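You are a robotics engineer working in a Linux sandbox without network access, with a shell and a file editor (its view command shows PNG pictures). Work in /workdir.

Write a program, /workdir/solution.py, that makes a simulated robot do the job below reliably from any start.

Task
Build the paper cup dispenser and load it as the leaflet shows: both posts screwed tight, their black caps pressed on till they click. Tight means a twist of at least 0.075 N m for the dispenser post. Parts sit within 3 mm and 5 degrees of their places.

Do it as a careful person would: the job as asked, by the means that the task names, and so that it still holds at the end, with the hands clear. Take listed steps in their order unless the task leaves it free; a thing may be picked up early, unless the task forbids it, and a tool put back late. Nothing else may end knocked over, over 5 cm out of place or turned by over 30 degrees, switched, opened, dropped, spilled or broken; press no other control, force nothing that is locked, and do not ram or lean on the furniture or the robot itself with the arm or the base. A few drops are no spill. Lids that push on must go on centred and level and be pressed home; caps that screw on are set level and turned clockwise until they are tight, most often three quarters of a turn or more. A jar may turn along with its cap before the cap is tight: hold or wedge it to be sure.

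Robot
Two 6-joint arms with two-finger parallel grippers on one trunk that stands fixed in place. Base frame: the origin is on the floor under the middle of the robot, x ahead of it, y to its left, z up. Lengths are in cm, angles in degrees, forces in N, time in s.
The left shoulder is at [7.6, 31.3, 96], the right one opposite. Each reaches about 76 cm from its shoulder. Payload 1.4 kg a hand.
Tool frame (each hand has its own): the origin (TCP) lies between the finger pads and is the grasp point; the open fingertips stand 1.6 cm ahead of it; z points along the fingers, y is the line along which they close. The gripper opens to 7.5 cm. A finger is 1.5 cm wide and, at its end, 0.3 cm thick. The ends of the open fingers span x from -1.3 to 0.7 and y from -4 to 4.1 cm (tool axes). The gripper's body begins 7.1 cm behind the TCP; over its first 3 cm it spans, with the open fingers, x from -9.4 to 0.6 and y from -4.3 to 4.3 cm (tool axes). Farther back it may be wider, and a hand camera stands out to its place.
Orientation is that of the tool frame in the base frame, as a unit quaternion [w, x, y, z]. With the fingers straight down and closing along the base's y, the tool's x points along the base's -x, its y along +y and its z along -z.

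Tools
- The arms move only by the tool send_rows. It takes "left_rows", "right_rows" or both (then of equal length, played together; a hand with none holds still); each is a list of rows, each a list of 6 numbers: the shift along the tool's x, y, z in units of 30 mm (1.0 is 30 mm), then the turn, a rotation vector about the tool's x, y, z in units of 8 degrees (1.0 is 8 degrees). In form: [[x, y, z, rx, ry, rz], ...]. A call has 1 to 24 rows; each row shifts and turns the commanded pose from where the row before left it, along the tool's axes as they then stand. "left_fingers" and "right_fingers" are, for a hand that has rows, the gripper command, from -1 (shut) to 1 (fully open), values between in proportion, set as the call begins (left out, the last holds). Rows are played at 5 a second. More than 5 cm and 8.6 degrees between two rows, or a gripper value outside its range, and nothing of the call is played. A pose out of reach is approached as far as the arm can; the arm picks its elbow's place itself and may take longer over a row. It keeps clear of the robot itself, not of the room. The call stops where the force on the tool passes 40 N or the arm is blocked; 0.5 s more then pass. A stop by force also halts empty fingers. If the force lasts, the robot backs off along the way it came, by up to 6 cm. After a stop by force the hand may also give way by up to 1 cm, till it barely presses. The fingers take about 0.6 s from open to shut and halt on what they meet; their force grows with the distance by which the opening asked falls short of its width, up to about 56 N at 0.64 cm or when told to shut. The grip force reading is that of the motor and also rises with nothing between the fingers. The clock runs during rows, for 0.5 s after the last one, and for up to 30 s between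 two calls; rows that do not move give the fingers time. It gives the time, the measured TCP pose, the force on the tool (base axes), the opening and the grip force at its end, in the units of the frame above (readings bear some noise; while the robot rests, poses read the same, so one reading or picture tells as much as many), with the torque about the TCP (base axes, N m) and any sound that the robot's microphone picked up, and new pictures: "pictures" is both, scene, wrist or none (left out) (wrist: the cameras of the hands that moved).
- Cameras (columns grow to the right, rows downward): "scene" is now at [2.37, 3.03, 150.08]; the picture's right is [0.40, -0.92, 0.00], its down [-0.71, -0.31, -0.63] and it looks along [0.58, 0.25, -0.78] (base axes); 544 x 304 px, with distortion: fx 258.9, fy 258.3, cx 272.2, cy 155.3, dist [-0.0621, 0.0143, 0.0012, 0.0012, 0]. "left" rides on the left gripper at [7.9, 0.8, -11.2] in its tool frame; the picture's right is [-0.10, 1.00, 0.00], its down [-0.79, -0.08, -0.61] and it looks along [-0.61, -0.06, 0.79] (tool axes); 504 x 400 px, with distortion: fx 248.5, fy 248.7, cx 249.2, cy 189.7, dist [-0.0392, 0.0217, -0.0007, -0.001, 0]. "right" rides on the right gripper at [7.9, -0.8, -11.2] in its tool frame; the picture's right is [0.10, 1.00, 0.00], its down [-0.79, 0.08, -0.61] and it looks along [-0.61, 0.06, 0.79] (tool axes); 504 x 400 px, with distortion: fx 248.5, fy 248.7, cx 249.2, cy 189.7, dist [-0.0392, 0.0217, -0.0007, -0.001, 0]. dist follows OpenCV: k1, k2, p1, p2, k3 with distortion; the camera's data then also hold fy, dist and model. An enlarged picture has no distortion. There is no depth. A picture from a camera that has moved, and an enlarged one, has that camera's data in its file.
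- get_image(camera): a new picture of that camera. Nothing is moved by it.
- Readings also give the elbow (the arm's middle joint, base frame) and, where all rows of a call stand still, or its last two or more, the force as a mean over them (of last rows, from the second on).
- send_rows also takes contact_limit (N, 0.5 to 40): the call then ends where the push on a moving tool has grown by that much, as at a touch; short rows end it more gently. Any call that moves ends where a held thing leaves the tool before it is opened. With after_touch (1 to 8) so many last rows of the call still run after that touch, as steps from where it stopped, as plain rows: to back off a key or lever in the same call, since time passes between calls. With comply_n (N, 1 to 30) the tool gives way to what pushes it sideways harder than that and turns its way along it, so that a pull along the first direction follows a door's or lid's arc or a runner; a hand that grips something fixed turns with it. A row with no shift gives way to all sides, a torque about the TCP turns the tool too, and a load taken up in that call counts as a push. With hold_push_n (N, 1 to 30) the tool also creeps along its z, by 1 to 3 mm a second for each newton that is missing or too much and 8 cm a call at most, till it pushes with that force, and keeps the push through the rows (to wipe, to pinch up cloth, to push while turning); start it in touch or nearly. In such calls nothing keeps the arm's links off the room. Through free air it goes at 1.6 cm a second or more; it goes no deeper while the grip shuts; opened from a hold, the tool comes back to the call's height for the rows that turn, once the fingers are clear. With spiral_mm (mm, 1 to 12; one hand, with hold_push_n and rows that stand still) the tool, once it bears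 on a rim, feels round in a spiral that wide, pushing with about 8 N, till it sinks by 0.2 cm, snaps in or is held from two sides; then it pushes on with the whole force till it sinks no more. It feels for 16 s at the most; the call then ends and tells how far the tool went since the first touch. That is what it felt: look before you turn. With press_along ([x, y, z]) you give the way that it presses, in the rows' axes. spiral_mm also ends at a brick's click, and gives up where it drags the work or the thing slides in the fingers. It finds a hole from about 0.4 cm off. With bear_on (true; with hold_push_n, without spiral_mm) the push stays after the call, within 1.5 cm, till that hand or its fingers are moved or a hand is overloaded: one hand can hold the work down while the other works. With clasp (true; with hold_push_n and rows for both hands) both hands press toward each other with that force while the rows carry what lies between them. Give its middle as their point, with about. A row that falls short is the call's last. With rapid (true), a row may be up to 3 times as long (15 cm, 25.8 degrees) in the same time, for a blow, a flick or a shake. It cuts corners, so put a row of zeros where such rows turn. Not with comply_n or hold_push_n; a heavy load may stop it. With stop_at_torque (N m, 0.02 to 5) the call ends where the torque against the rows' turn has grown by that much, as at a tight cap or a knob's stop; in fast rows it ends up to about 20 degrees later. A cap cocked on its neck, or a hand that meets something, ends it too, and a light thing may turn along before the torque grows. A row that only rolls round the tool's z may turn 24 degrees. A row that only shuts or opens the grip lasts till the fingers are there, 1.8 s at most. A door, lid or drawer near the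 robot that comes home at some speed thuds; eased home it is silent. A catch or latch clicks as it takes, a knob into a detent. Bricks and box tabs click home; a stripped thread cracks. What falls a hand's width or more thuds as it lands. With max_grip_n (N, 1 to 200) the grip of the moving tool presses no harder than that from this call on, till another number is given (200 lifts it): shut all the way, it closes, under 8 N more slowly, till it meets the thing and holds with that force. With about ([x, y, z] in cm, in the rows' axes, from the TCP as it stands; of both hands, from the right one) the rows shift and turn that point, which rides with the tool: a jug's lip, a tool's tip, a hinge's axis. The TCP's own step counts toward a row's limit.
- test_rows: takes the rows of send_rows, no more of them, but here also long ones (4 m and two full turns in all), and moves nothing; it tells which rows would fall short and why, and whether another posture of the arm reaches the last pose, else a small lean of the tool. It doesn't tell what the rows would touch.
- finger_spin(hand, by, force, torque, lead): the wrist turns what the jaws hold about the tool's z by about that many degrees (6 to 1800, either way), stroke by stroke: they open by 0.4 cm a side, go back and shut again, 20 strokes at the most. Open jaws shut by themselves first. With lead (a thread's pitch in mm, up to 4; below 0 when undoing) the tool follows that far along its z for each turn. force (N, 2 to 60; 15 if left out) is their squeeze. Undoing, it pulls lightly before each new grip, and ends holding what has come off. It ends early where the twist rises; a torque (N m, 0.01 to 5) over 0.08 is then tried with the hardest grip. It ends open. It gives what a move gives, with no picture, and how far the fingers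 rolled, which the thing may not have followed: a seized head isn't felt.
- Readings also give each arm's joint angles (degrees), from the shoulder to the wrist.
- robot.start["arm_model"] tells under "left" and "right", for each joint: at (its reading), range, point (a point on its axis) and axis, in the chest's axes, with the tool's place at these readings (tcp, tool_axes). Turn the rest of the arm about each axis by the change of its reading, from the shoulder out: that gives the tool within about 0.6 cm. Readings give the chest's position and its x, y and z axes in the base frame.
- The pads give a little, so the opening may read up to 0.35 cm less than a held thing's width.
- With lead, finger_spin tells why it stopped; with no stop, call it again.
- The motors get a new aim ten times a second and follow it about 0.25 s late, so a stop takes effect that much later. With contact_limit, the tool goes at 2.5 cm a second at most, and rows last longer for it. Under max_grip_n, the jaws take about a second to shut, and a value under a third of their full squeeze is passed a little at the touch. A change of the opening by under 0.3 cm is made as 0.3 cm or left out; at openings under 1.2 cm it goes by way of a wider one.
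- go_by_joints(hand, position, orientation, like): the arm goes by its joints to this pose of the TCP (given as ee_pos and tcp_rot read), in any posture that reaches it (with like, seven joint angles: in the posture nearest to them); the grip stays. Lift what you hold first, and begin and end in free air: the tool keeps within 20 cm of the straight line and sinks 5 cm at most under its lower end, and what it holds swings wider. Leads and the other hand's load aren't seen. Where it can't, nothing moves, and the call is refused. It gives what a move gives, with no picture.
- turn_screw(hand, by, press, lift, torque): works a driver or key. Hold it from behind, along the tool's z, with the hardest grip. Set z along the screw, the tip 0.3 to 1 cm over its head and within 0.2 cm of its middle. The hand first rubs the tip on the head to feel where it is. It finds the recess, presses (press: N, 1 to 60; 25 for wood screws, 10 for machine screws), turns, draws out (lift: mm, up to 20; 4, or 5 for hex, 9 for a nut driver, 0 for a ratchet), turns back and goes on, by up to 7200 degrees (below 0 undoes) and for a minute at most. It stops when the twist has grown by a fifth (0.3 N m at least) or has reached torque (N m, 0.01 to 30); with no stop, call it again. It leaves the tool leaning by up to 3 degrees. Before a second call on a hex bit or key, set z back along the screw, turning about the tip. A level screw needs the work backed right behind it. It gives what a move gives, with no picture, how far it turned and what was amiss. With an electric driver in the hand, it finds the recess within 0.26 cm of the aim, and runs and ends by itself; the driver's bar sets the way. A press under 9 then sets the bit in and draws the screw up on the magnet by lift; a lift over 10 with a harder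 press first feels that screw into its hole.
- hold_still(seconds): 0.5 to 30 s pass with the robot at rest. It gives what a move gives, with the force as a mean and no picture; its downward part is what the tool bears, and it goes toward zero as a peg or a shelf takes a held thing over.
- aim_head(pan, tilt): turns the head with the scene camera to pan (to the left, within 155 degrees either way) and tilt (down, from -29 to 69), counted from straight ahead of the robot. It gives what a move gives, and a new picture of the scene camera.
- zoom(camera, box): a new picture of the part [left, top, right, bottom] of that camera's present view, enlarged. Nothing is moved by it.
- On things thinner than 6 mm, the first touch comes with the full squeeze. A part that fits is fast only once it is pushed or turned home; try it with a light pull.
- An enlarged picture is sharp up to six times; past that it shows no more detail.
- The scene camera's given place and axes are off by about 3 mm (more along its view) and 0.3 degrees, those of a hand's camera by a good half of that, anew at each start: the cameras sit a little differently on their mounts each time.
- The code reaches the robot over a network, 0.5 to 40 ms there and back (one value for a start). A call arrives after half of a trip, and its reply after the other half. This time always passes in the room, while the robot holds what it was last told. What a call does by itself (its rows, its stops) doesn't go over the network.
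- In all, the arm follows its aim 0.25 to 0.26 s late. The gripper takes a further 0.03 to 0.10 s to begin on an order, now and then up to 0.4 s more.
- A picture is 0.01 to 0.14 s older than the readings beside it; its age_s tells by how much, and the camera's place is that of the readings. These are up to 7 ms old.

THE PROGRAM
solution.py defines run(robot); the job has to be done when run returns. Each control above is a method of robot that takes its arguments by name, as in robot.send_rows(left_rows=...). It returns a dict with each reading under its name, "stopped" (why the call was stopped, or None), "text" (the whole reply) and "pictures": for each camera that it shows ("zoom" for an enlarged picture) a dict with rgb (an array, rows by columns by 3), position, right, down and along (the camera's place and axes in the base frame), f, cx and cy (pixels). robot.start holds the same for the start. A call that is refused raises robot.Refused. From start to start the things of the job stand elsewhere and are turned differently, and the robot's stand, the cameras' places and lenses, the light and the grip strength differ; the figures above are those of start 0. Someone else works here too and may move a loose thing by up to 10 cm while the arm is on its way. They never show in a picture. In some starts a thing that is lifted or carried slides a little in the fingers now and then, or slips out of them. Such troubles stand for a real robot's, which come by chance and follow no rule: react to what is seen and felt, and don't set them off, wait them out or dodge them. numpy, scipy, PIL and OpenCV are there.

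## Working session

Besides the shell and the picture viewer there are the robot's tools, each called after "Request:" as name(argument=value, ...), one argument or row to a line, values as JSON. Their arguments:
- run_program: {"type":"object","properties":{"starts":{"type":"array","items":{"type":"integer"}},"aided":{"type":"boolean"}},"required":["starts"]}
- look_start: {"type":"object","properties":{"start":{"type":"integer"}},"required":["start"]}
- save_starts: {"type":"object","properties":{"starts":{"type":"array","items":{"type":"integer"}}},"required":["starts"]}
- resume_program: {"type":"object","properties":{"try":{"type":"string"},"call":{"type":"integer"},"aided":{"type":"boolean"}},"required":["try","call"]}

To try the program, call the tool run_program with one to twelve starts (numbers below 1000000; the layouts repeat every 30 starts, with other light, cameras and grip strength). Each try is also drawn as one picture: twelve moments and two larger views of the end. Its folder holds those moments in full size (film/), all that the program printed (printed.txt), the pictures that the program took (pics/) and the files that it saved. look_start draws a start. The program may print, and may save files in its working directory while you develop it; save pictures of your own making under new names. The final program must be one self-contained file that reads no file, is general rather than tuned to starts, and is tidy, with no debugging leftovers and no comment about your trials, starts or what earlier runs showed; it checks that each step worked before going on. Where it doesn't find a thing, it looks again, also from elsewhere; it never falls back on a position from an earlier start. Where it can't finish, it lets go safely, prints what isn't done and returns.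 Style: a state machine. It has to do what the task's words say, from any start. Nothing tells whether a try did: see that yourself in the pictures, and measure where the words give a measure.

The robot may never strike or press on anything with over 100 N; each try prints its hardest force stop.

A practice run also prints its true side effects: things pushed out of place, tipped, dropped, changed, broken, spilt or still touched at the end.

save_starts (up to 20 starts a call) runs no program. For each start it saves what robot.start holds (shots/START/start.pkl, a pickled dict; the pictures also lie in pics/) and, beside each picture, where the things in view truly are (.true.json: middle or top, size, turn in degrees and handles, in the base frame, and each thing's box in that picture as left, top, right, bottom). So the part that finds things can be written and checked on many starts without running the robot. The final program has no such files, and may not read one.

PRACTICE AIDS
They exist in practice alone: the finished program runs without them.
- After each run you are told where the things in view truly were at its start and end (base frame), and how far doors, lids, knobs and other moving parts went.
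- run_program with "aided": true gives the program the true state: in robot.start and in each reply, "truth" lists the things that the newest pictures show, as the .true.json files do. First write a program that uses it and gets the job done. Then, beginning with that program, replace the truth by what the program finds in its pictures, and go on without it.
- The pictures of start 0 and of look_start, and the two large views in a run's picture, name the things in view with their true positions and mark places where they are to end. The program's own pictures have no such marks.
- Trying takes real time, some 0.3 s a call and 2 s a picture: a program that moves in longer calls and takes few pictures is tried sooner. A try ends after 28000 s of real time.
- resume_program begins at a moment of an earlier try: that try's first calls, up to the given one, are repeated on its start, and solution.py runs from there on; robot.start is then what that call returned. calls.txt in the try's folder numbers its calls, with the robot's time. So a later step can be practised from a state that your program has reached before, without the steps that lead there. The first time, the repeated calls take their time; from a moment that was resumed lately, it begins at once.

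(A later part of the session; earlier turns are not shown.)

View /workdir/m.png

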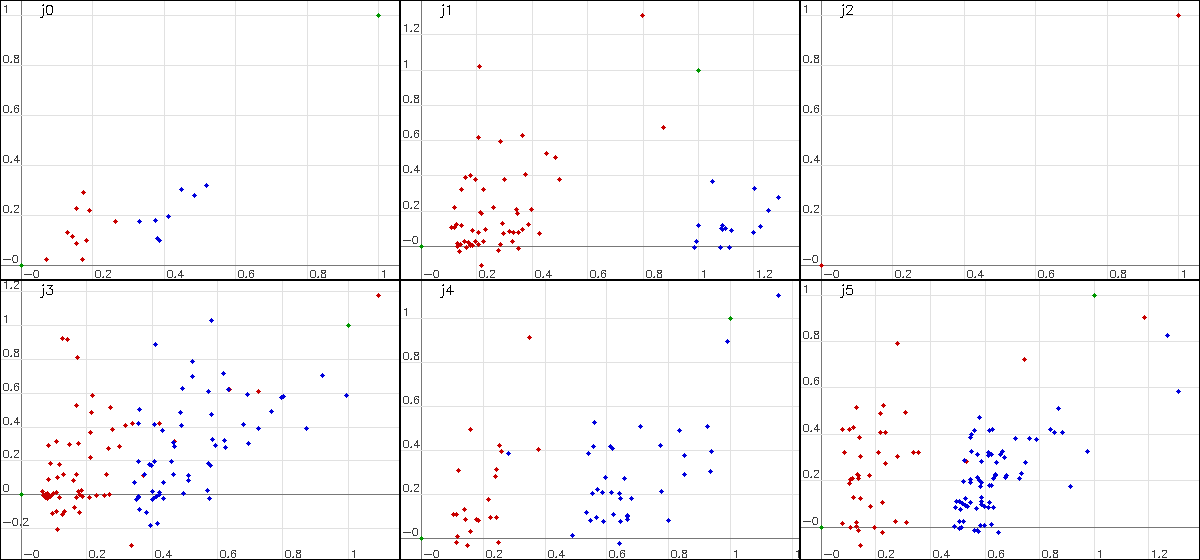

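```bash
cd /workdir; ls; ls src dev; wc -l src/*.py dev/*.py; cat solution.py
```

```text
dev
m.png
m0.png
m1.png
m2.png
pics
runs
shots
solution.py
src
start0
t.py
dev:
__pycache__
base.py
cal13.pkl
core.py
lab.py
layouts.pkl
old_dims.py
plantest.py
rec.py
skills.py
view.py

src:
00_head.py
10_geometry.py
20_shapes.py
25_parts.py
30_fit.py
40_kinematics.py
45_arm.py
50_planner.py
    13 src/00_head.py
   112 src/10_geometry.py
   208 src/20_shapes.py
    94 src/25_parts.py
   232 src/30_fit.py
   122 src/40_kinematics.py
   255 src/45_arm.py
   168 src/50_planner.py
    98 dev/base.py
  1218 dev/core.py
    63 dev/lab.py
    29 dev/old_dims.py
    19 dev/plantest.py
    15 dev/rec.py
    56 dev/skills.py
    29 dev/view.py
  2731 total
exec(open('/workdir/dev/lab.py').read()); exec(open('/workdir/dev/skills.py').read())
def go(R):
    link=Link(R); W=world(link,R.truth); w=Worker(link,W)
    for a in link.arms.values(): w.park(a)
    w.look([('scene',None)])
    for a,s in ((link.arms['left'],1),(link.arms['right'],-1)):
        for T in (tool_pose([32,30*s,92],0,10),tool_pose([36,20*s,88],-60*s,20),tool_pose([42,30*s,90],10*s,30)):
            w.travel(a,T); w.look([(a.side,None)])
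        w.park(a)
    for n,x in(('postL',1),('postR',-1)):
        p=W[n]; t=w.plan(p,x); w.pick(p,t); w.hover(p,t,helper=x>0)
        left=t.arm.lower(w.target(p.kind.seat-0.5),p.local[:3,3],w.slack); print(' lowered',left,w.rel(p),w.truth('dispenser post'))
        w.release(p,t)
    checkpoint(R,'posts',link,W)
```

```bash
cd /workdir; cat src/00_head.py src/10_geometry.py src/20_shapes.py src/25_parts.py
```

```text
"""Builds and loads the paper cup dispenser."""
import collections
import itertools
import math

import cv2
import numpy as np
from numpy.linalg import norm
from scipy import ndimage
from scipy.sparse.csgraph import dijkstra
from scipy.spatial import ConvexHull
from scipy.spatial.distance import cdist
from scipy.spatial.transform import Rotation
# ---------------------------------------------------------------- geometry
# Lengths are in cm and angles in degrees. A pose is a 4x4 matrix.


def vec(*values):
    return np.array(values, float)


def unit(v):
    return np.asarray(v, float) / max(norm(v), 1e-9)


def turn(rotvec):
    """Rotation matrix of a rotation vector."""
    return cv2.Rodrigues(np.radians(np.asarray(rotvec, float)))[0]


def rotvec(matrix):
    return Rotation.from_matrix(matrix).as_rotvec(degrees=True)


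def turn_x(angle):
    return turn((angle, 0, 0))


def turn_y(angle):
    return turn((0, angle, 0))


def turn_z(angle):
    return turn((0, 0, angle))


def swing(a, b):
    """The shortest rotation that takes direction a to direction b."""
    axis = np.cross(unit(a), unit(b))
    if norm(axis) < 1e-7:
        axis = np.cross(a, (0.6, 0.8, 0.0))
    return turn(unit(axis) * angle_between(a, b))


def angle_between(a, b):
    return math.degrees(math.acos(np.clip(unit(a) @ unit(b), -1, 1)))


def azimuth(v):
    return math.degrees(math.atan2(v[1], v[0]))


def heading(angle):
    return vec(math.cos(math.radians(angle)), math.sin(math.radians(angle)), 0)


def wrap(angle, period=360):
    return (angle + period / 2) % period - period / 2


def pose(position=(0, 0, 0), rotation=None):
    out = np.eye(4)
    out[:3, 3] = position
    if rotation is not None:
        out[:3, :3] = rotation
    return out


def inverse(p):
    return pose(-p[:3, :3].T @ p[:3, 3], p[:3, :3].T)


def apply(p, points):
    return np.asarray(points, float) @ p[:3, :3].T + p[:3, 3]


def shifted(p, offset):
    return pose(p[:3, 3] + offset, p[:3, :3])


def raised(p, height):
    return shifted(p, vec(0, 0, height))


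def twist(step):
    """Pose of a small step: shift, then rotation vector."""
    return pose(step[:3], turn(step[3:]))


def untwist(p):
    return np.r_[p[:3, 3], rotvec(p[:3, :3])]


def blend(a, b, share):
    delta = rotvec(a[:3, :3].T @ b[:3, :3])
    return pose(a[:3, 3] + share * (b[:3, 3] - a[:3, 3]), a[:3, :3] @ turn(share * delta))


def gap(a, b):
    """Distance and angle between two poses."""
    return norm(a[:3, 3] - b[:3, 3]), norm(rotvec(a[:3, :3].T @ b[:3, :3]))


def lean(p):
    """How far a pose's z axis is from upright."""
    return angle_between(p[:3, 2], UP)


UP = vec(0, 0, 1)
FINGERS_DOWN = np.diag([-1.0, 1.0, -1.0])


def tool_pose(position, bearing=0.0, tilt=0.0, bank=0.0):
    """Fingers down, the camera on the side opposite to bearing, tips tilted toward bearing."""
    return pose(position, turn_z(bearing) @ turn_y(-tilt) @ turn_x(bank) @ FINGERS_DOWN)
# ---------------------------------------------------------------- shapes
# A shape is a list of solids. Each solid tells how far points are from it and which edges
# it shows to an eye.

CELL = 0.025


def distance_grid(outlines, holes=(), border=1.5):
    """Signed distance to a plane figure on a grid, and the grid's origin."""
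    low = np.vstack(outlines).min(0) - border
    size = ((np.vstack(outlines).max(0) + border - low) / CELL).astype(int) + 1
    mask = np.zeros(size[::-1], np.uint8)
    for figures, value in ((outlines, 1), (holes, 0)):
        for figure in figures:
            cv2.fillPoly(mask, [np.round((figure - low) / CELL * 16).astype(np.int32)], value, shift=4)
    grid = ndimage.distance_transform_edt(1 - mask) - ndimage.distance_transform_edt(mask)
    return (grid * CELL).astype(np.float32), low


def grid_distance(grid, low, a, b):
    column, row = (a - low[0]) / CELL + 0.5, (b - low[1]) / CELL + 0.5
    c, r = np.clip(column, 0, grid.shape[1] - 1), np.clip(row, 0, grid.shape[0] - 1)
    return grid[r.astype(int), c.astype(int)] + np.hypot(column - c, row - r) * CELL


def circle(x, y, radius, start=0.0, end=360.0, count=48):
    a = np.radians(np.linspace(start, end, count, endpoint=end - start < 360))
    return np.c_[x + radius * np.cos(a), y + radius * np.sin(a)]


def along_outline(outline, z, spacing):
    """Evenly spaced points and tangents on a closed outline."""
    closed = np.vstack([outline, outline[:1]])
    sides = np.diff(closed, axis=0)
    length = np.r_[0, np.cumsum(norm(sides, axis=1))]
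    count = max(8, int(length[-1] / spacing))
    s = (np.arange(count) + 0.5) * length[-1] / count
    points = np.c_[np.interp(s, length, closed[:, 0]), np.interp(s, length, closed[:, 1]), np.full(count, z)]
    return points, np.c_[sides[np.searchsorted(length, s) - 1], np.zeros(count)]


class Lathe:
    """A solid of revolution. The profile lists (radius, z); edges are those of its corners that show."""

    def __init__(self, profile, edges=None, at=(0.0, 0.0), clear=False):
        self.profile, self.at, self.clear = np.array(profile, float), vec(*at, 0), clear
        self.rings = self.profile if edges is None else self.profile[list(edges)]
        self.rings = self.rings[self.rings[:, 0] > 0]
        self.grid, self.origin = distance_grid([self.profile, self.profile * (-1, 1)])
        radius = self.profile[:, 0].max()
        self.low = self.at + (-radius, -radius, self.profile[:, 1].min())
        self.high = self.at + (radius, radius, self.profile[:, 1].max())

    def distance(self, p):
        radius = np.hypot(p[..., 0] - self.at[0], p[..., 1] - self.at[1])
        return grid_distance(self.grid, self.origin, radius, p[..., 2])

    def edges(self, eye, spacing):
        for radius, z in self.rings:
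            a = np.linspace(0, 2 * np.pi, max(10, int(2 * np.pi * radius / spacing)), endpoint=False)
            yield (self.at + np.c_[radius * np.cos(a), radius * np.sin(a), np.full(len(a), z)],
                   np.c_[-np.sin(a), np.cos(a), np.zeros(len(a))])
        eye = eye - self.at
        for (r0, z0), (r1, z1) in zip(self.profile, self.profile[1:]):
            if z1 - z0 < 0.3 or min(r0, r1) <= 0:
                continue
            cosine = (r0 + (r1 - r0) / (z1 - z0) * (eye[2] - z0)) / max(norm(eye[:2]), 1e-6)
            if abs(cosine) >= 1:
                continue
            count = max(2, int((z1 - z0) / spacing))
            share = (np.arange(count)[:, None] + 0.5) / count
            for sign in (-1, 1):
                out = heading(azimuth(eye) + sign * math.degrees(math.acos(cosine)))
                line = (r1 - r0) * out + (z1 - z0) * UP
                yield self.at + r0 * out + z0 * UP + share * line, np.tile(line, (count, 1))


class Slab:
    """A flat figure with holes, between two heights."""
    clear = False

    def __init__(self, outline, holes, bottom, top):
        self.outlines, self.bottom, self.top = [outline] + list(holes), bottom, top
        self.grid, self.origin = distance_grid([outline], holes)
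        self.low, self.high = np.r_[outline.min(0), bottom], np.r_[outline.max(0), top]

    def distance(self, p):
        flat = grid_distance(self.grid, self.origin, p[..., 0], p[..., 1])
        upright = np.maximum(self.bottom - p[..., 2], p[..., 2] - self.top)
        return np.where((flat > 0) & (upright > 0), np.hypot(flat, upright), np.maximum(flat, upright))

    def edges(self, eye, spacing):
        for outline in self.outlines:
            for z in (self.bottom, self.top):
                yield along_outline(outline, z, spacing)


class Hull:
    """The convex hull of some points. It hides things and is in the way, but has no edges to fit."""
    clear = False

    def __init__(self, corners):
        self.corners = np.array(corners, float)
        self.planes = np.unique(ConvexHull(self.corners).equations.round(5), axis=0)
        self.low, self.high = self.corners.min(0), self.corners.max(0)

    def distance(self, p):
        return (p @ self.planes[:, :3].T + self.planes[:, 3]).max(-1)

    def edges(self, eye, spacing):
        return ()


class Balls:
    """Some spheres, given as rows of x, y, z and radius."""
    clear = False

    def __init__(self, balls):
        self.balls = balls
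        self.low, self.high = (balls[:, :3] - balls[:, 3:]).min(0), (balls[:, :3] + balls[:, 3:]).max(0)

    def distance(self, p):
        return (cdist(p.reshape(-1, 3), self.balls[:, :3]) - self.balls[:, 3]).min(1).reshape(p.shape[:-1])


def box(x, y, z):
    return Hull(list(itertools.product(x, y, z)))


def rounded_rectangle(length, width, radius):
    x, y = length / 2 - radius, width / 2 - radius
    corners = ((x, y, 0), (-x, y, 90), (-x, -y, 180), (x, -y, 270))
    return np.vstack([circle(cx, cy, radius, a, a + 90, 9) for cx, cy, a in corners])


def blocked(points, eye, solid, margin):
    """Which points the solid hides from the eye; all in the solid's own frame."""
    ray = eye - points
    length = norm(ray, axis=1)
    ray = ray / length[:, None]
    pad = max(margin, 0)
    safe = np.where(np.abs(ray) < 1e-6, 1e-6, ray)
    a, b = (solid.low - pad - points) / safe, (solid.high + pad - points) / safe
    enter = np.maximum(np.minimum(a, b).max(1), 0.03)
    leave = np.minimum(np.maximum(a, b).min(1), length)
    hit = np.flatnonzero(leave > enter)
    out = np.zeros(len(points), bool)
    if len(hit):
        t = enter[hit, None] + (leave - enter)[hit, None] * np.linspace(0.01, 1, 28) ** 1.5
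        out[hit] = (solid.distance(points[hit, None] + t[..., None] * ray[hit, None]) < margin).any(1)
    return out


class Body:
    """Something with a pose in its parent's frame, and perhaps a shape."""

    def __init__(self, name, local, shape=(), parent=None):
        self.name, self.local, self.shape, self.parent = name, local, shape, parent

    @property
    def pose(self):
        return self.local if self.parent is None else self.parent.pose @ self.local

    @property
    def position(self):
        return self.pose[:3, 3]

    def put(self, world, parent=None):
        self.parent = parent
        self.local = world.copy() if parent is None else inverse(parent.pose) @ world

    def basis(self):
        """The steps of the body that its terms in the filter stand for."""
        return np.eye(6)

    def correct(self, change):
        self.local = self.local @ twist(change)

    def corners(self, heights=None):
        """The corners of the box round the body, or round its stretch between two heights."""
        ranges = np.c_[np.min([s.low for s in self.shape], 0), np.max([s.high for s in self.shape], 0)]
        return apply(self.pose, list(itertools.product(ranges[0], ranges[1], heights or ranges[2])))

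    def rides_on(self, other):
        return self is other or (self.parent is not None and self.parent.rides_on(other))

    def distance(self, points):
        local = apply(inverse(self.pose), points)
        return np.min([solid.distance(local) for solid in self.shape], axis=0)

    def hides(self, points, eye, margin):
        back = inverse(self.pose)
        points, eye = apply(back, points), apply(back, eye)
        out = np.zeros(len(points), bool)
        for solid in self.shape:
            if not solid.clear:
                out |= blocked(points, eye, solid, margin)
        return out


def skin(shape, spacing):
    """Points spread over a shape's surface."""
    low, high = np.min([s.low for s in shape], 0), np.max([s.high for s in shape], 0)
    lines = [np.linspace(a, b, int((b - a) / 0.15) + 2) for a, b in zip(low, high)]
    grid = np.stack(np.meshgrid(*lines), -1).reshape(-1, 3)
    points = grid[np.abs(np.min([solid.distance(grid) for solid in shape], 0)) < 0.07]
    points = points[np.argsort(-norm(points - (low + high) / 2, axis=1))]
    return points[np.unique(np.floor(points / spacing), axis=0, return_index=True)[1]]
# ---------------------------------------------------------------- the parts
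# Each part has its origin in the middle of its underside as the leaflet has it, and z up.

TABLE = 73.0
POST_SPAN = 5.2
PAD, FINGERTIP = vec(0, 0, 0), vec(0.15, 0, 0.9)  # the points of the tool that take long and short things

Grasp = collections.namedtuple('Grasp', 'tool width opening cost')


def grasps(places, tilts, width, opening, point):
    """Grasps at some places on a part, each given as a position, a bearing and a cost."""
    return [Grasp(tool_pose(place, bearing, tilt) @ pose(-point), width, opening, cost + (tilt / 90) ** 2)
            for place, bearing, cost in places for tilt in tilts]


def round_grasps(costs, width, opening, point=PAD):
    return grasps([((0, 0, z), 0, cost) for z, cost in costs.items()], np.arange(-98, 99, 7), width, opening, point)


def wall_grasps(radius, z, angles, width, cost):
    """Pinches of a ring's wall, with one finger inside it."""
    places = [(radius * heading(angle) + z * UP, angle + side, cost) for angle in angles for side in (-90, 90)]
    return grasps(places, np.arange(-14, 57, 7), width, width + 1.8, FINGERTIP)


def plate_grasps(bore):
    """Grasps by an ear or by the ring: deep ones for a plate on its supports, shallow ones for one that lies flat."""
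    out = []
    for z, cost in ((0.4, 0), (1.08, 1)):
        out += grasps([((-5, 0, z), 0, cost), ((5.2, 0, z), 0, cost + 0.3)], np.arange(-28, 57, 7), 2.6, 4.6, FINGERTIP)
        out += wall_grasps((bore + 3.6) / 2, z, (50, 70, 90, 110, 130), 3.6 - bore, cost + 0.8)
    return out


def ring_plate(bore, hole):
    ear, ring = 1.3, 3.6
    neck = math.degrees(math.asin(ear / ring))
    half = np.vstack([circle(POST_SPAN, 0, ear, -90, 90, 17), circle(0, 0, ring, neck, 180 - neck, 33)])
    holes = [circle(0, 0, bore, count=72), circle(POST_SPAN, 0, hole), circle(-POST_SPAN, 0, hole)]
    return [Slab(np.vstack([half, -half]), holes, 0, 0.8)]


def stud(x):
    return Lathe([(0, 1.2), (0.3, 1.2), (0.3, 2.22), (0, 2.3)], at=(x, 0))


class Kind:
    """A kind of part: its shape, how it may be held, and how it goes onto the dispenser.

    Heights are those of the part's origin over the foot's: meets where it first touches the dispenser,
    released where the hand may let go at the highest, and seat where it ends.
    """

    def __init__(self, name, shape, holds=(), force=0, meets=0.0, released=None, seat=0.0, flips=False):
        self.name, self.shape, self.grasps, self.force = name, shape, holds, force
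        self.meets, self.released, self.seat = meets, released or seat, seat
        self.round = isinstance(shape[0], Lathe)
        self.height = max(solid.high[2] for solid in shape)
        self.radius = shape[0].high[1]
        self.turns = [pose(rotation=turn_z(angle)) for angle in range(0, 360, 10 if self.round else 180)]
        self.sides = [pose()] + ([pose((0, 0, self.height), turn_x(180))] if flips else [])
        self.skin = skin(shape, 0.9) if holds else None


BOARD = Kind('board', [Slab(rounded_rectangle(22, 27, 0.2), [], 0, 0.8)])
FOOT = Kind('foot', [Slab(rounded_rectangle(15.2, 9.6, 2), [], 0, 1.2), stud(POST_SPAN), stud(-POST_SPAN)])
POST = Kind('post', [Lathe([(0, 0), (0.9, 0), (0.9, 7), (0.6, 7), (0.6, 16.6), (0.4, 16.6), (0.4, 18.6), (0, 18.6)])],
            round_grasps({8.6: 0.1, 10.4: 0, 12.2: 0, 13.7: 0.2, 15.2: 0.4}, 1.2, 3.6), force=35, meets=2.3, seat=1.6)
BLUE_PLATE = Kind('blue plate', ring_plate(2.6, 0.7), plate_grasps(2.6), force=45, meets=19.8, released=13.0, seat=8.2, flips=True)
COLLAR = Kind('collar', [Lathe([(2.3, 0), (2.55, 0), (2.55, 0.8), (3.05, 0.8), (3.05, 2.2), (2.8, 2.2), (2.8, 1.2), (2.3, 1.2)])],
              round_grasps({1.9: 0}, 6.1, 7.5, FINGERTIP) + wall_grasps(2.9, 2.28, [90], 0.3, 0.5), force=20, meets=9.0, seat=8.2)
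TUBE = Kind('tube', [Lathe([(2.58, 0), (2.75, 0), (2.75, 10), (2.58, 10)], edges=(1, 2), clear=True)],
            round_grasps({5.5: 0.2, 7.0: 0, 8.2: 0, 9.0: 0.3}, 5.5, 7.5), force=20, meets=10.4, seat=9.4, flips=True)
WHITE_PLATE = Kind('white plate', ring_plate(2.8, 0.47), plate_grasps(2.8), force=45, meets=19.8, seat=17.8, flips=True)
CAP = Kind('cap', [Lathe([(0, 0), (0.85, 0), (0.85, 1.6), (0.5, 2), (0, 2)])],
           round_grasps({1.2: 0}, 1.7, 3.7, FINGERTIP), force=30, meets=19.8, released=19.2, seat=18.6)
CUPS = Kind('cups', [Lathe([(0, 0), (1.65, 0), (2.25, 4.3), (2.42, 4.3), (2.42, 11.2), (2.2, 11.2), (1.6, 7), (0, 7)], edges=(1, 3, 4, 5))],
            round_grasps({7.0: 0.6, 8.6: 0.3, 10.0: 0}, 4.84, 7.2), force=12, meets=19.4, released=14.5, seat=5.1)
LID = Kind('lid', [Lathe([(0, 0), (2.5, 0), (2.5, 0.7), (2.75, 0.7), (2.75, 1), (0.6, 1.3), (0.6, 1.8), (0.85, 1.8), (0.85, 2.8), (0, 2.8)],
                         edges=(1, 3, 4, 7, 8))],
           round_grasps({2.4: 0}, 1.7, 3.7, FINGERTIP), force=30, meets=19.4, seat=18.7)


class Part(Body):
    """A part of some kind. Its parent is None on the table, else the hand or the foot that carries it."""

    def __init__(self, kind, local):
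        super().__init__(kind.name, local, kind.shape)
        self.kind = kind

    @property
    def middle(self):
        return apply(self.pose, (0, 0, self.kind.height / 2))
```

```bash
cd /workdir; cat src/30_fit.py src/40_kinematics.py
```

```text
# ---------------------------------------------------------------- fitting shapes to pictures


class Picture:
    """An undistorted picture and the body of the camera that took it."""

    def __init__(self, data, camera, blockers=()):
        self.rgb, self.f, self.centre = data['rgb'], data['f'], vec(data['cx'], data['cy']) - 0.5
        self.camera, self.blockers = camera, list(blockers)
        self.size = vec(self.rgb.shape[1], self.rgb.shape[0])
        level = max(float(np.percentile(self.rgb[::4, ::4], 75)), 40.0)
        self.smooth = cv2.GaussianBlur(np.sqrt((self.rgb.astype(np.float32) + 6) / level) * 100, (0, 0), 0.9)
        self.noise = 0.15 + float(np.median(norm(np.diff(self.smooth[::5], axis=1), axis=2)))

    def project(self, points):
        local = apply(inverse(self.camera.pose), points)
        return local[..., :2] / np.maximum(local[..., 2:], 0.5) * self.f + self.centre

    def ray(self, pixels):
        flat = (np.asarray(pixels, float) - self.centre) / self.f
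        return np.concatenate([flat, np.ones_like(flat[..., :1])], -1) @ self.camera.pose[:3, :3].T

    def on_level(self, pixels, z):
        """Where the rays through these pixels meet the level z."""
        eye, ray = self.camera.position, self.ray(pixels)
        return eye + ray * ((z - eye[2]) / ray[..., 2:])

    def inside(self, pixels, border=3):
        return ((pixels > border) & (pixels < self.size - 1 - border)).all(-1)

    def sample(self, image, pixels):
        pixels = pixels.astype(np.float32)
        return cv2.remap(image, pixels[..., 0], pixels[..., 1], cv2.INTER_LINEAR, borderMode=cv2.BORDER_REPLICATE)


class Outline:
    """The edge points of one body that one picture should show."""

    def __init__(self, picture, body, others=(), pitch=7.0):
        self.picture, self.body = picture, body
        place, camera = body.pose, picture.camera.pose
        eye = camera[:3, 3]
        middle = apply(place, (body.shape[0].low + body.shape[0].high) / 2)
        spacing = np.clip(pitch * norm(middle - eye) / picture.f, 0.08, 1.5)
        curves = [c for solid in body.shape for c in solid.edges(apply(inverse(place), eye), spacing)]
        points = apply(place, np.vstack([c[0] for c in curves]))
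        tangents = np.vstack([c[1] for c in curves]) @ place[:3, :3].T
        keep = np.flatnonzero(picture.inside(picture.project(points)) & ((points - eye) @ camera[:3, 2] > 2))
        keep = keep[~body.hides(points[keep], eye, -0.03)]
        for other in others:
            if other is not body:
                keep = keep[~other.hides(points[keep], eye, -0.03)]
        for other in picture.blockers:
            keep = keep[~other.hides(points[keep], eye, 0.25)]
        self.curve = np.concatenate([np.full(len(c[0]), i) for i, c in enumerate(curves)])[keep]
        self.points, tangents = points[keep], tangents[keep]
        self.pixels = picture.project(self.points)
        along = picture.project(self.points + 0.01 * tangents / norm(tangents, axis=1)[:, None]) - self.pixels
        self.along = along / np.maximum(norm(along, axis=1), 1e-9)[:, None]
        self.across = self.along[:, ::-1] * (1, -1)
        local = apply(inverse(camera), self.points)
        self.scale = picture.f / local[:, 2]
        pull = np.c_[self.across, -(self.across * local[:, :2]).sum(1) / local[:, 2]]
        self.pull = (pull * self.scale[:, None]) @ camera[:3, :3].T

    def __len__(self):
        return len(self.points)

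    def jacobian(self, body):
        """Pixels that each point moves across its edge for a step of the body, in the body's axes."""
        sign = int(self.body.rides_on(body)) - int(self.picture.camera.rides_on(body))
        place = body.pose
        moment = np.radians(np.cross(self.points - place[:3, 3], self.pull))
        return sign * np.c_[self.pull @ place[:3, :3], moment @ place[:3, :3]]

    def strength(self, reach):
        """Edge strength, from 0 to 1, at whole pixel steps across each point."""
        steps = np.arange(-reach - 1, reach + 2)[None, :, None]
        grid = self.pixels[:, None] + steps * self.across[:, None]
        rows = [self.picture.sample(self.picture.smooth, grid + k * self.along[:, None]) for k in (-2.5, 0, 2.5)]
        mean = (rows[0] + rows[1] + rows[2]) / 3
        slope = norm(mean[:, 2:] - mean[:, :-2], axis=2) / 2
        slope = np.maximum(slope - norm(rows[2] - rows[0], axis=2)[:, 1:-1] / 8, 0)
        return slope * self.picture.inside(grid[:, 1:-1], 1) / self.picture.noise

    def candidates(self, reach, count):
        """Offsets and weights of the strongest edges across each point."""
        slope = self.strength(reach)
        left, mid, right = slope[:, :-2], slope[:, 1:-1], slope[:, 2:]
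        peaks = np.where((mid > left) & (mid >= right), mid, 0)
        best = np.argsort(-peaks, axis=1)[:, :count]
        left, mid, right, peaks = (np.take_along_axis(a, best, 1) for a in (left, mid, right, peaks))
        fine = np.clip(0.5 * (right - left) / np.maximum(2 * mid - left - right, 1e-6), -0.5, 0.5)
        peaks = np.maximum(peaks - 0.7, 0)
        return best + 1 - reach + fine, peaks / (peaks + 2.0)


def coarse_search(jacobian, start, offsets, weights, reach):
    """Looks, by sampling, for the step that puts most points on edges."""
    rng = np.random.default_rng(0)
    thin = slice(None, None, 1 + len(jacobian) // 500)
    jacobian, offsets, weights = jacobian[thin], offsets[thin], weights[thin]
    _, effect, ways = np.linalg.svd(jacobian, full_matrices=False)
    ways = ways[:max(1, (effect > 0.6 * math.sqrt(len(jacobian))).sum())]
    jacobian, start = (jacobian @ ways.T).astype(np.float32), ways @ start
    steps = np.arange(-reach, reach + 1)
    rows = np.arange(len(jacobian)) * len(steps)
    seeds, spread, blur = -start[None], 1.15, max(reach / 9, 1.5)
    for count, kept in ((4000, 24), (2400, 12), (1500, 6), (1200, 1)):
        table = (weights[..., None] * np.exp(-0.5 * ((steps - offsets[..., None]) / blur) ** 2)).max(1)
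        table = table - 0.5 * table.mean(1, keepdims=True)
        table[:, [0, -1]] = 0
        trials = seeds[np.arange(count) % len(seeds)] + spread * rng.standard_normal((count, len(start)))
        trials[:len(seeds)] = seeds
        moves = np.clip(np.rint(trials.astype(np.float32) @ jacobian.T).astype(int) + reach, 0, 2 * reach)
        score = table.ravel()[moves + rows].mean(1) - 0.002 * ((trials + start) ** 2).sum(1)
        seeds = trials[np.argsort(-score)[:kept]]
        spread, blur = spread * 0.36, max(blur * 0.62, 1.2)
    return seeds[0] @ ways


class Fit:
    """Moves the loose bodies until the edges of the parts lie on the edges in the pictures.

    root is a square root of the covariance of the loose bodies' poses, each in its own axes.
    """

    def __init__(self, pictures, parts, loose, root, others=(), search=True):
        self.pictures, self.parts, self.others = pictures, parts, list(parts) + [o for o in others if o not in parts]
        self.loose, self.root = loose, root
        self.priors = [body.local.copy() for body in loose]
        self.state = np.zeros(root.shape[1])
        self.covariance = np.eye(len(self.state))
        self.outlines, self.support = [], np.zeros(0)
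        for reach in ([None] if search else []) + [9, 5]:
            self.improve(reach)

    def improve(self, reach):
        outlines = [Outline(picture, part, self.others) for picture in self.pictures for part in self.parts]
        self.outlines = outlines = [o for o in outlines if len(o) > 3]
        if not outlines:
            return
        jacobian = np.vstack([np.hstack([o.jacobian(body) for body in self.loose]) for o in outlines]) @ self.root
        search = reach is None
        if search:
            reach = int(np.clip(2.8 * np.percentile(norm(jacobian, axis=1), 85), 9, 110))
        found = [o.candidates(reach, 3 + reach // 9) for o in outlines]
        offsets, weights = np.vstack([f[0] for f in found]), np.vstack([f[1] for f in found])
        scale = np.concatenate([o.scale for o in outlines])
        step = coarse_search(jacobian, self.state, offsets, weights, reach) if search else 0 * self.state
        floor = 0.6 + 0.012 * scale
        for width in np.geomspace(max(reach / 22, 2.5) if reach > 5 else 1.2, 0.5, 9):
            spread = np.hypot(floor, width)
            miss = offsets - (jacobian @ step)[:, None]
            share = weights * np.exp(-0.5 * (miss / spread[:, None]) ** 2)
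            self.support = share.max(1)
            share /= share.sum(1, keepdims=True) + 0.12
            trust = share.sum(1) / spread ** 2 * 0.4
            normal = (jacobian.T * trust) @ jacobian + np.eye(len(step))
            push = jacobian.T @ ((share * miss).sum(1) / spread ** 2 * 0.4) - self.state - step
            step = step + np.linalg.solve(normal, push)
        self.state, self.covariance = self.state + step, np.linalg.inv(normal)
        for body, prior, change in zip(self.loose, self.priors, (self.root @ self.state).reshape(-1, 6)):
            body.local = prior @ twist(change)

    def match(self, body=None):
        """Mean support, from 0 to 1, that the pictures give to a part's edges, and how many points show."""
        if not self.outlines:
            return 0.0, 0
        mine = np.concatenate([np.full(len(o), body in (None, o.body)) for o in self.outlines])
        return (float(self.support[mine].mean()) if mine.any() else 0.0), int(mine.sum())

    def undo(self):
        for body, prior in zip(self.loose, self.priors):
            body.local = prior


class Belief:
    """A Kalman filter over the poses of all bodies: hands, cameras and parts."""
    JITTER = vec(0.008, 0.008, 0.008, 0.03, 0.03, 0.03)

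    def __init__(self):
        self.slots, self.covariance = {}, np.zeros((0, 0))

    def reset(self, body, spread):
        """Forgets what was known of a body. spread is a covariance or a list of standard deviations."""
        if body not in self.slots:
            self.slots[body] = slice(len(self.covariance), len(self.covariance) + len(spread))
            self.covariance = np.pad(self.covariance, (0, len(spread)))
        self.scale(body, np.zeros(len(spread)))
        self.loosen(body, spread)

    def scale(self, body, factors):
        self.covariance[self.slots[body]] *= factors[:, None]
        self.covariance[:, self.slots[body]] *= factors

    def loosen(self, body, spread):
        slot = self.slots[body]
        self.covariance[slot, slot] += np.diag(np.square(spread)) if np.ndim(spread) == 1 else spread

    def mapping(self, bodies):
        out = np.zeros((len(bodies), 6, len(self.covariance)))
        for rows, body in zip(out, bodies):
            rows[:, self.slots[body]] = body.basis()
        return out.reshape(6 * len(bodies), -1)

    def fit(self, pictures, parts, others=(), search=True):
        """Fits parts to pictures. The result counts only once it is accepted."""
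        seen = list(parts) + [picture.camera for picture in pictures]
        loose = [body for body in self.slots if any(s.rides_on(body) for s in seen)]
        mapping = self.mapping(loose)
        variances, ways = np.linalg.eigh(mapping @ self.covariance @ mapping.T + np.diag(np.tile(self.JITTER, len(loose)) ** 2))
        fit = Fit(pictures, parts, loose, ways * np.sqrt(variances), others, search)
        fit.gain = self.covariance @ mapping.T @ ways / np.sqrt(variances)
        return fit

    def accept(self, fit):
        fit.undo()
        change = fit.gain @ fit.state
        self.covariance = self.covariance - fit.gain @ (np.eye(len(fit.state)) - fit.covariance) @ fit.gain.T
        for body, slot in self.slots.items():
            body.correct(change[slot])

    def doubt(self, body, other, point):
        """The covariance of a point's place on one body, as seen from another."""
        bodies = [b for b in self.slots if body.rides_on(b) != other.rides_on(b)]
        rows = []
        for b in bodies:
            axes = b.pose[:3, :3]
            rows.append(np.c_[axes, np.radians(np.cross(axes.T, point - b.position)).T] * (1 if body.rides_on(b) else -1))
        mapping = np.hstack(rows) @ self.mapping(bodies)
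        return mapping @ self.covariance @ mapping.T
# ---------------------------------------------------------------- arm kinematics
# Joints, alike for both arms: swivel, shoulder, elbow, wrist pitch, wrist yaw, roll.
# All functions take single values or stacks of them.

ARM_BASE = {'left': vec(6, 30, 96), 'right': vec(6, -30, 96)}
SHOULDER_OUT, UPPER_ARM, FOREARM, WRIST_LINK, WRIST_TO_TCP = 2.0, 26.4, vec(24.5, 0, 6), 7.4, vec(-4.4, 0, -16.63)
PLAY = 0.2
JOINT_LOW, JOINT_HIGH = vec(-100, -45, 22, -88, -88, -118), vec(100, 118, 165, 88, 88, 118)


def about(axis, angle):
    c, s = np.cos(np.radians(angle)), np.sin(np.radians(angle))
    i, j = (axis + 1) % 3, (axis + 2) % 3
    out = np.zeros(np.shape(angle) + (3, 3))
    out[..., axis, axis], out[..., i, i], out[..., j, j], out[..., i, j], out[..., j, i] = 1, c, c, -s, s
    return out


def linkage(side, q):
    """The tool's pose, and a point and the direction of each joint's axis."""
    swivel = about(2, q[..., 0])
    pitch = swivel @ about(1, q[..., 1] + q[..., 2] + q[..., 3] - 180)
    rolled = pitch @ about(0, q[..., 4]) @ about(2, q[..., 5])
    shoulder = ARM_BASE[side] + SHOULDER_OUT * swivel[..., 0]
    elbow = shoulder + UPPER_ARM * (swivel @ about(1, q[..., 1]))[..., 2]
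    wrist = elbow + swivel @ about(1, q[..., 1] + q[..., 2] - 90) @ FOREARM
    cross = wrist - WRIST_LINK * pitch[..., 2]
    tool = np.zeros(q.shape[:-1] + (4, 4))
    tool[..., :3, :3], tool[..., :3, 3], tool[..., 3, 3] = rolled @ FINGERS_DOWN, cross + rolled @ WRIST_TO_TCP, 1
    points = np.stack([0 * cross + ARM_BASE[side], shoulder, elbow, wrist, cross, cross], -2)
    axes = np.stack([swivel[..., 2]] + 3 * [swivel[..., 1]] + [pitch[..., 0], rolled[..., 2]], -2)
    return tool, points, axes


def forward(side, q):
    return linkage(side, q)[0]


def joints_for(side, tool):
    """Joint angles for a tool pose. Out of reach, the elbow's angle is far under its limit."""
    rolled = tool[..., :3, :3] @ FINGERS_DOWN
    cross = tool[..., :3, 3] - rolled @ WRIST_TO_TCP - ARM_BASE[side]
    swivel = np.degrees(np.arctan2(cross[..., 1], cross[..., 0]))
    local = about(2, -swivel) @ rolled
    yaw = -np.degrees(np.arcsin(np.clip(local[..., 1, 2], -1, 1)))
    pitch = np.arctan2(local[..., 0, 2], local[..., 2, 2])
    roll = np.degrees(np.arctan2(local[..., 1, 0], local[..., 1, 1]))
    out = np.hypot(cross[..., 0], cross[..., 1]) - SHOULDER_OUT + WRIST_LINK * np.sin(pitch)
    up = cross[..., 2] + WRIST_LINK * np.cos(pitch)
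    length = norm(FOREARM)
    cosine = (out ** 2 + up ** 2 - UPPER_ARM ** 2 - length ** 2) / (2 * UPPER_ARM * length)
    bend = np.arccos(np.clip(cosine, -1, 1))
    shoulder = np.degrees(np.arctan2(out, up) - np.arctan2(length * np.sin(bend), UPPER_ARM + length * np.cos(bend)))
    elbow = np.degrees(bend + math.atan2(FOREARM[2], FOREARM[0]))
    wrist = np.degrees(pitch) + 180 - shoulder - elbow
    return np.stack([swivel, shoulder, elbow - 100 * np.maximum(cosine - 1, 0), wrist, yaw, roll], -1)


def joint_room(q):
    """Degrees from the nearest joint limit."""
    return np.minimum(q - JOINT_LOW, JOINT_HIGH - q).min(-1)


def screws(tool, points, axes):
    """Steps of the tool, in its own axes, for a degree of turn about each of some lines."""
    return np.c_[np.radians(np.cross(axes, tool[:3, 3] - points)) @ tool[:3, :3], axes @ tool[:3, :3]].T


PALM = [box((-9.4, 0.7), (-4.3, 4.3), (-10.1, -6.5)), box((-7.6, -1.2), (-3.2, 3.2), (-20, -10))]


class Hand(Body):
    """A hand, which truly is some way from where the motors say.

    Its terms in the filter are joint offsets, sag under gravity, shifts of base and tool, the joints'
    play, and a remainder that holds only near the present posture.
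    """
    LOCAL = vec(0.09, 0.09, 0.09, 0.2, 0.2, 0.2)
    SPREAD = np.r_[0.5, 1.0, 1.0, 2.0, 2.0, 1.2, 0.15, 0.15, 1.2, 1.2, 0.3, 0.3, 0.3, 0.5, 0.5, 0.5,
                   0.1, 0.1, 0.1, 0.3, 0.3, 0.3, 0.08, 0.05, 0.05, 0.05, 0.08, 0.08, LOCAL]

    def __init__(self, side, belief):
        super().__init__(side + ' hand', pose(), PALM)
        self.side, self.belief, self.terms = side, belief, np.zeros(len(self.SPREAD))
        self.q, self.play = None, np.zeros(6)
        self.terms[22] = -0.17
        belief.reset(self, self.SPREAD)

    def basis(self, q=None, play=None):
        tool, points, axes = linkage(self.side, self.q if q is None else q)
        joints = screws(tool, points, axes)
        masses = np.vstack([points[2], points[3], apply(tool, (-4.4, 0, -12))])
        load = [np.cross(axes[j], (masses[first:] - points[j]).sum(0))[2] * 0.09
                for j, first in ((1, 0), (2, 1), (3, 2), (4, 2))]
        shifts = np.vstack([tool[:3, :3].T, np.zeros((3, 3))])
        tilts = screws(tool, np.tile(points[0], (3, 1)), np.eye(3))
        play = self.play if play is None else play
        return np.hstack([joints, joints[:, 1:5] * load, shifts, tilts, np.eye(6), joints * play, np.eye(6)])

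    def correct(self, change):
        self.terms = self.terms + change
        self.local = forward(self.side, self.q) @ twist(self.basis() @ self.terms)

    def follow(self, q):
        """Takes in new joint readings. The local remainder fades as the joints move."""
        if self.q is not None and np.abs(q - self.q).max() > 0.12:
            self.play = np.clip(self.play + (q - self.q) / PLAY, -1, 1)
            kept = math.exp(-norm(q - self.q) / 40)
            factors = np.r_[np.ones(len(self.terms) - 6), np.full(6, kept)]
            self.terms = self.terms * factors
            self.belief.scale(self, factors)
            self.belief.loosen(self, (factors < 1) * self.SPREAD * math.sqrt(max(1 - kept ** 2, 0.06)))
        self.q = q
        self.correct(0)

    def joints(self, target):
        """The joint readings at which the hand truly has this pose."""
        q, play = joints_for(self.side, target), self.play
        for _ in range(2):
            q = joints_for(self.side, target @ inverse(twist(self.basis(q, play) @ self.terms)))
            play = np.clip(self.play + (q - self.q) / PLAY, -1, 1)
        return q
```

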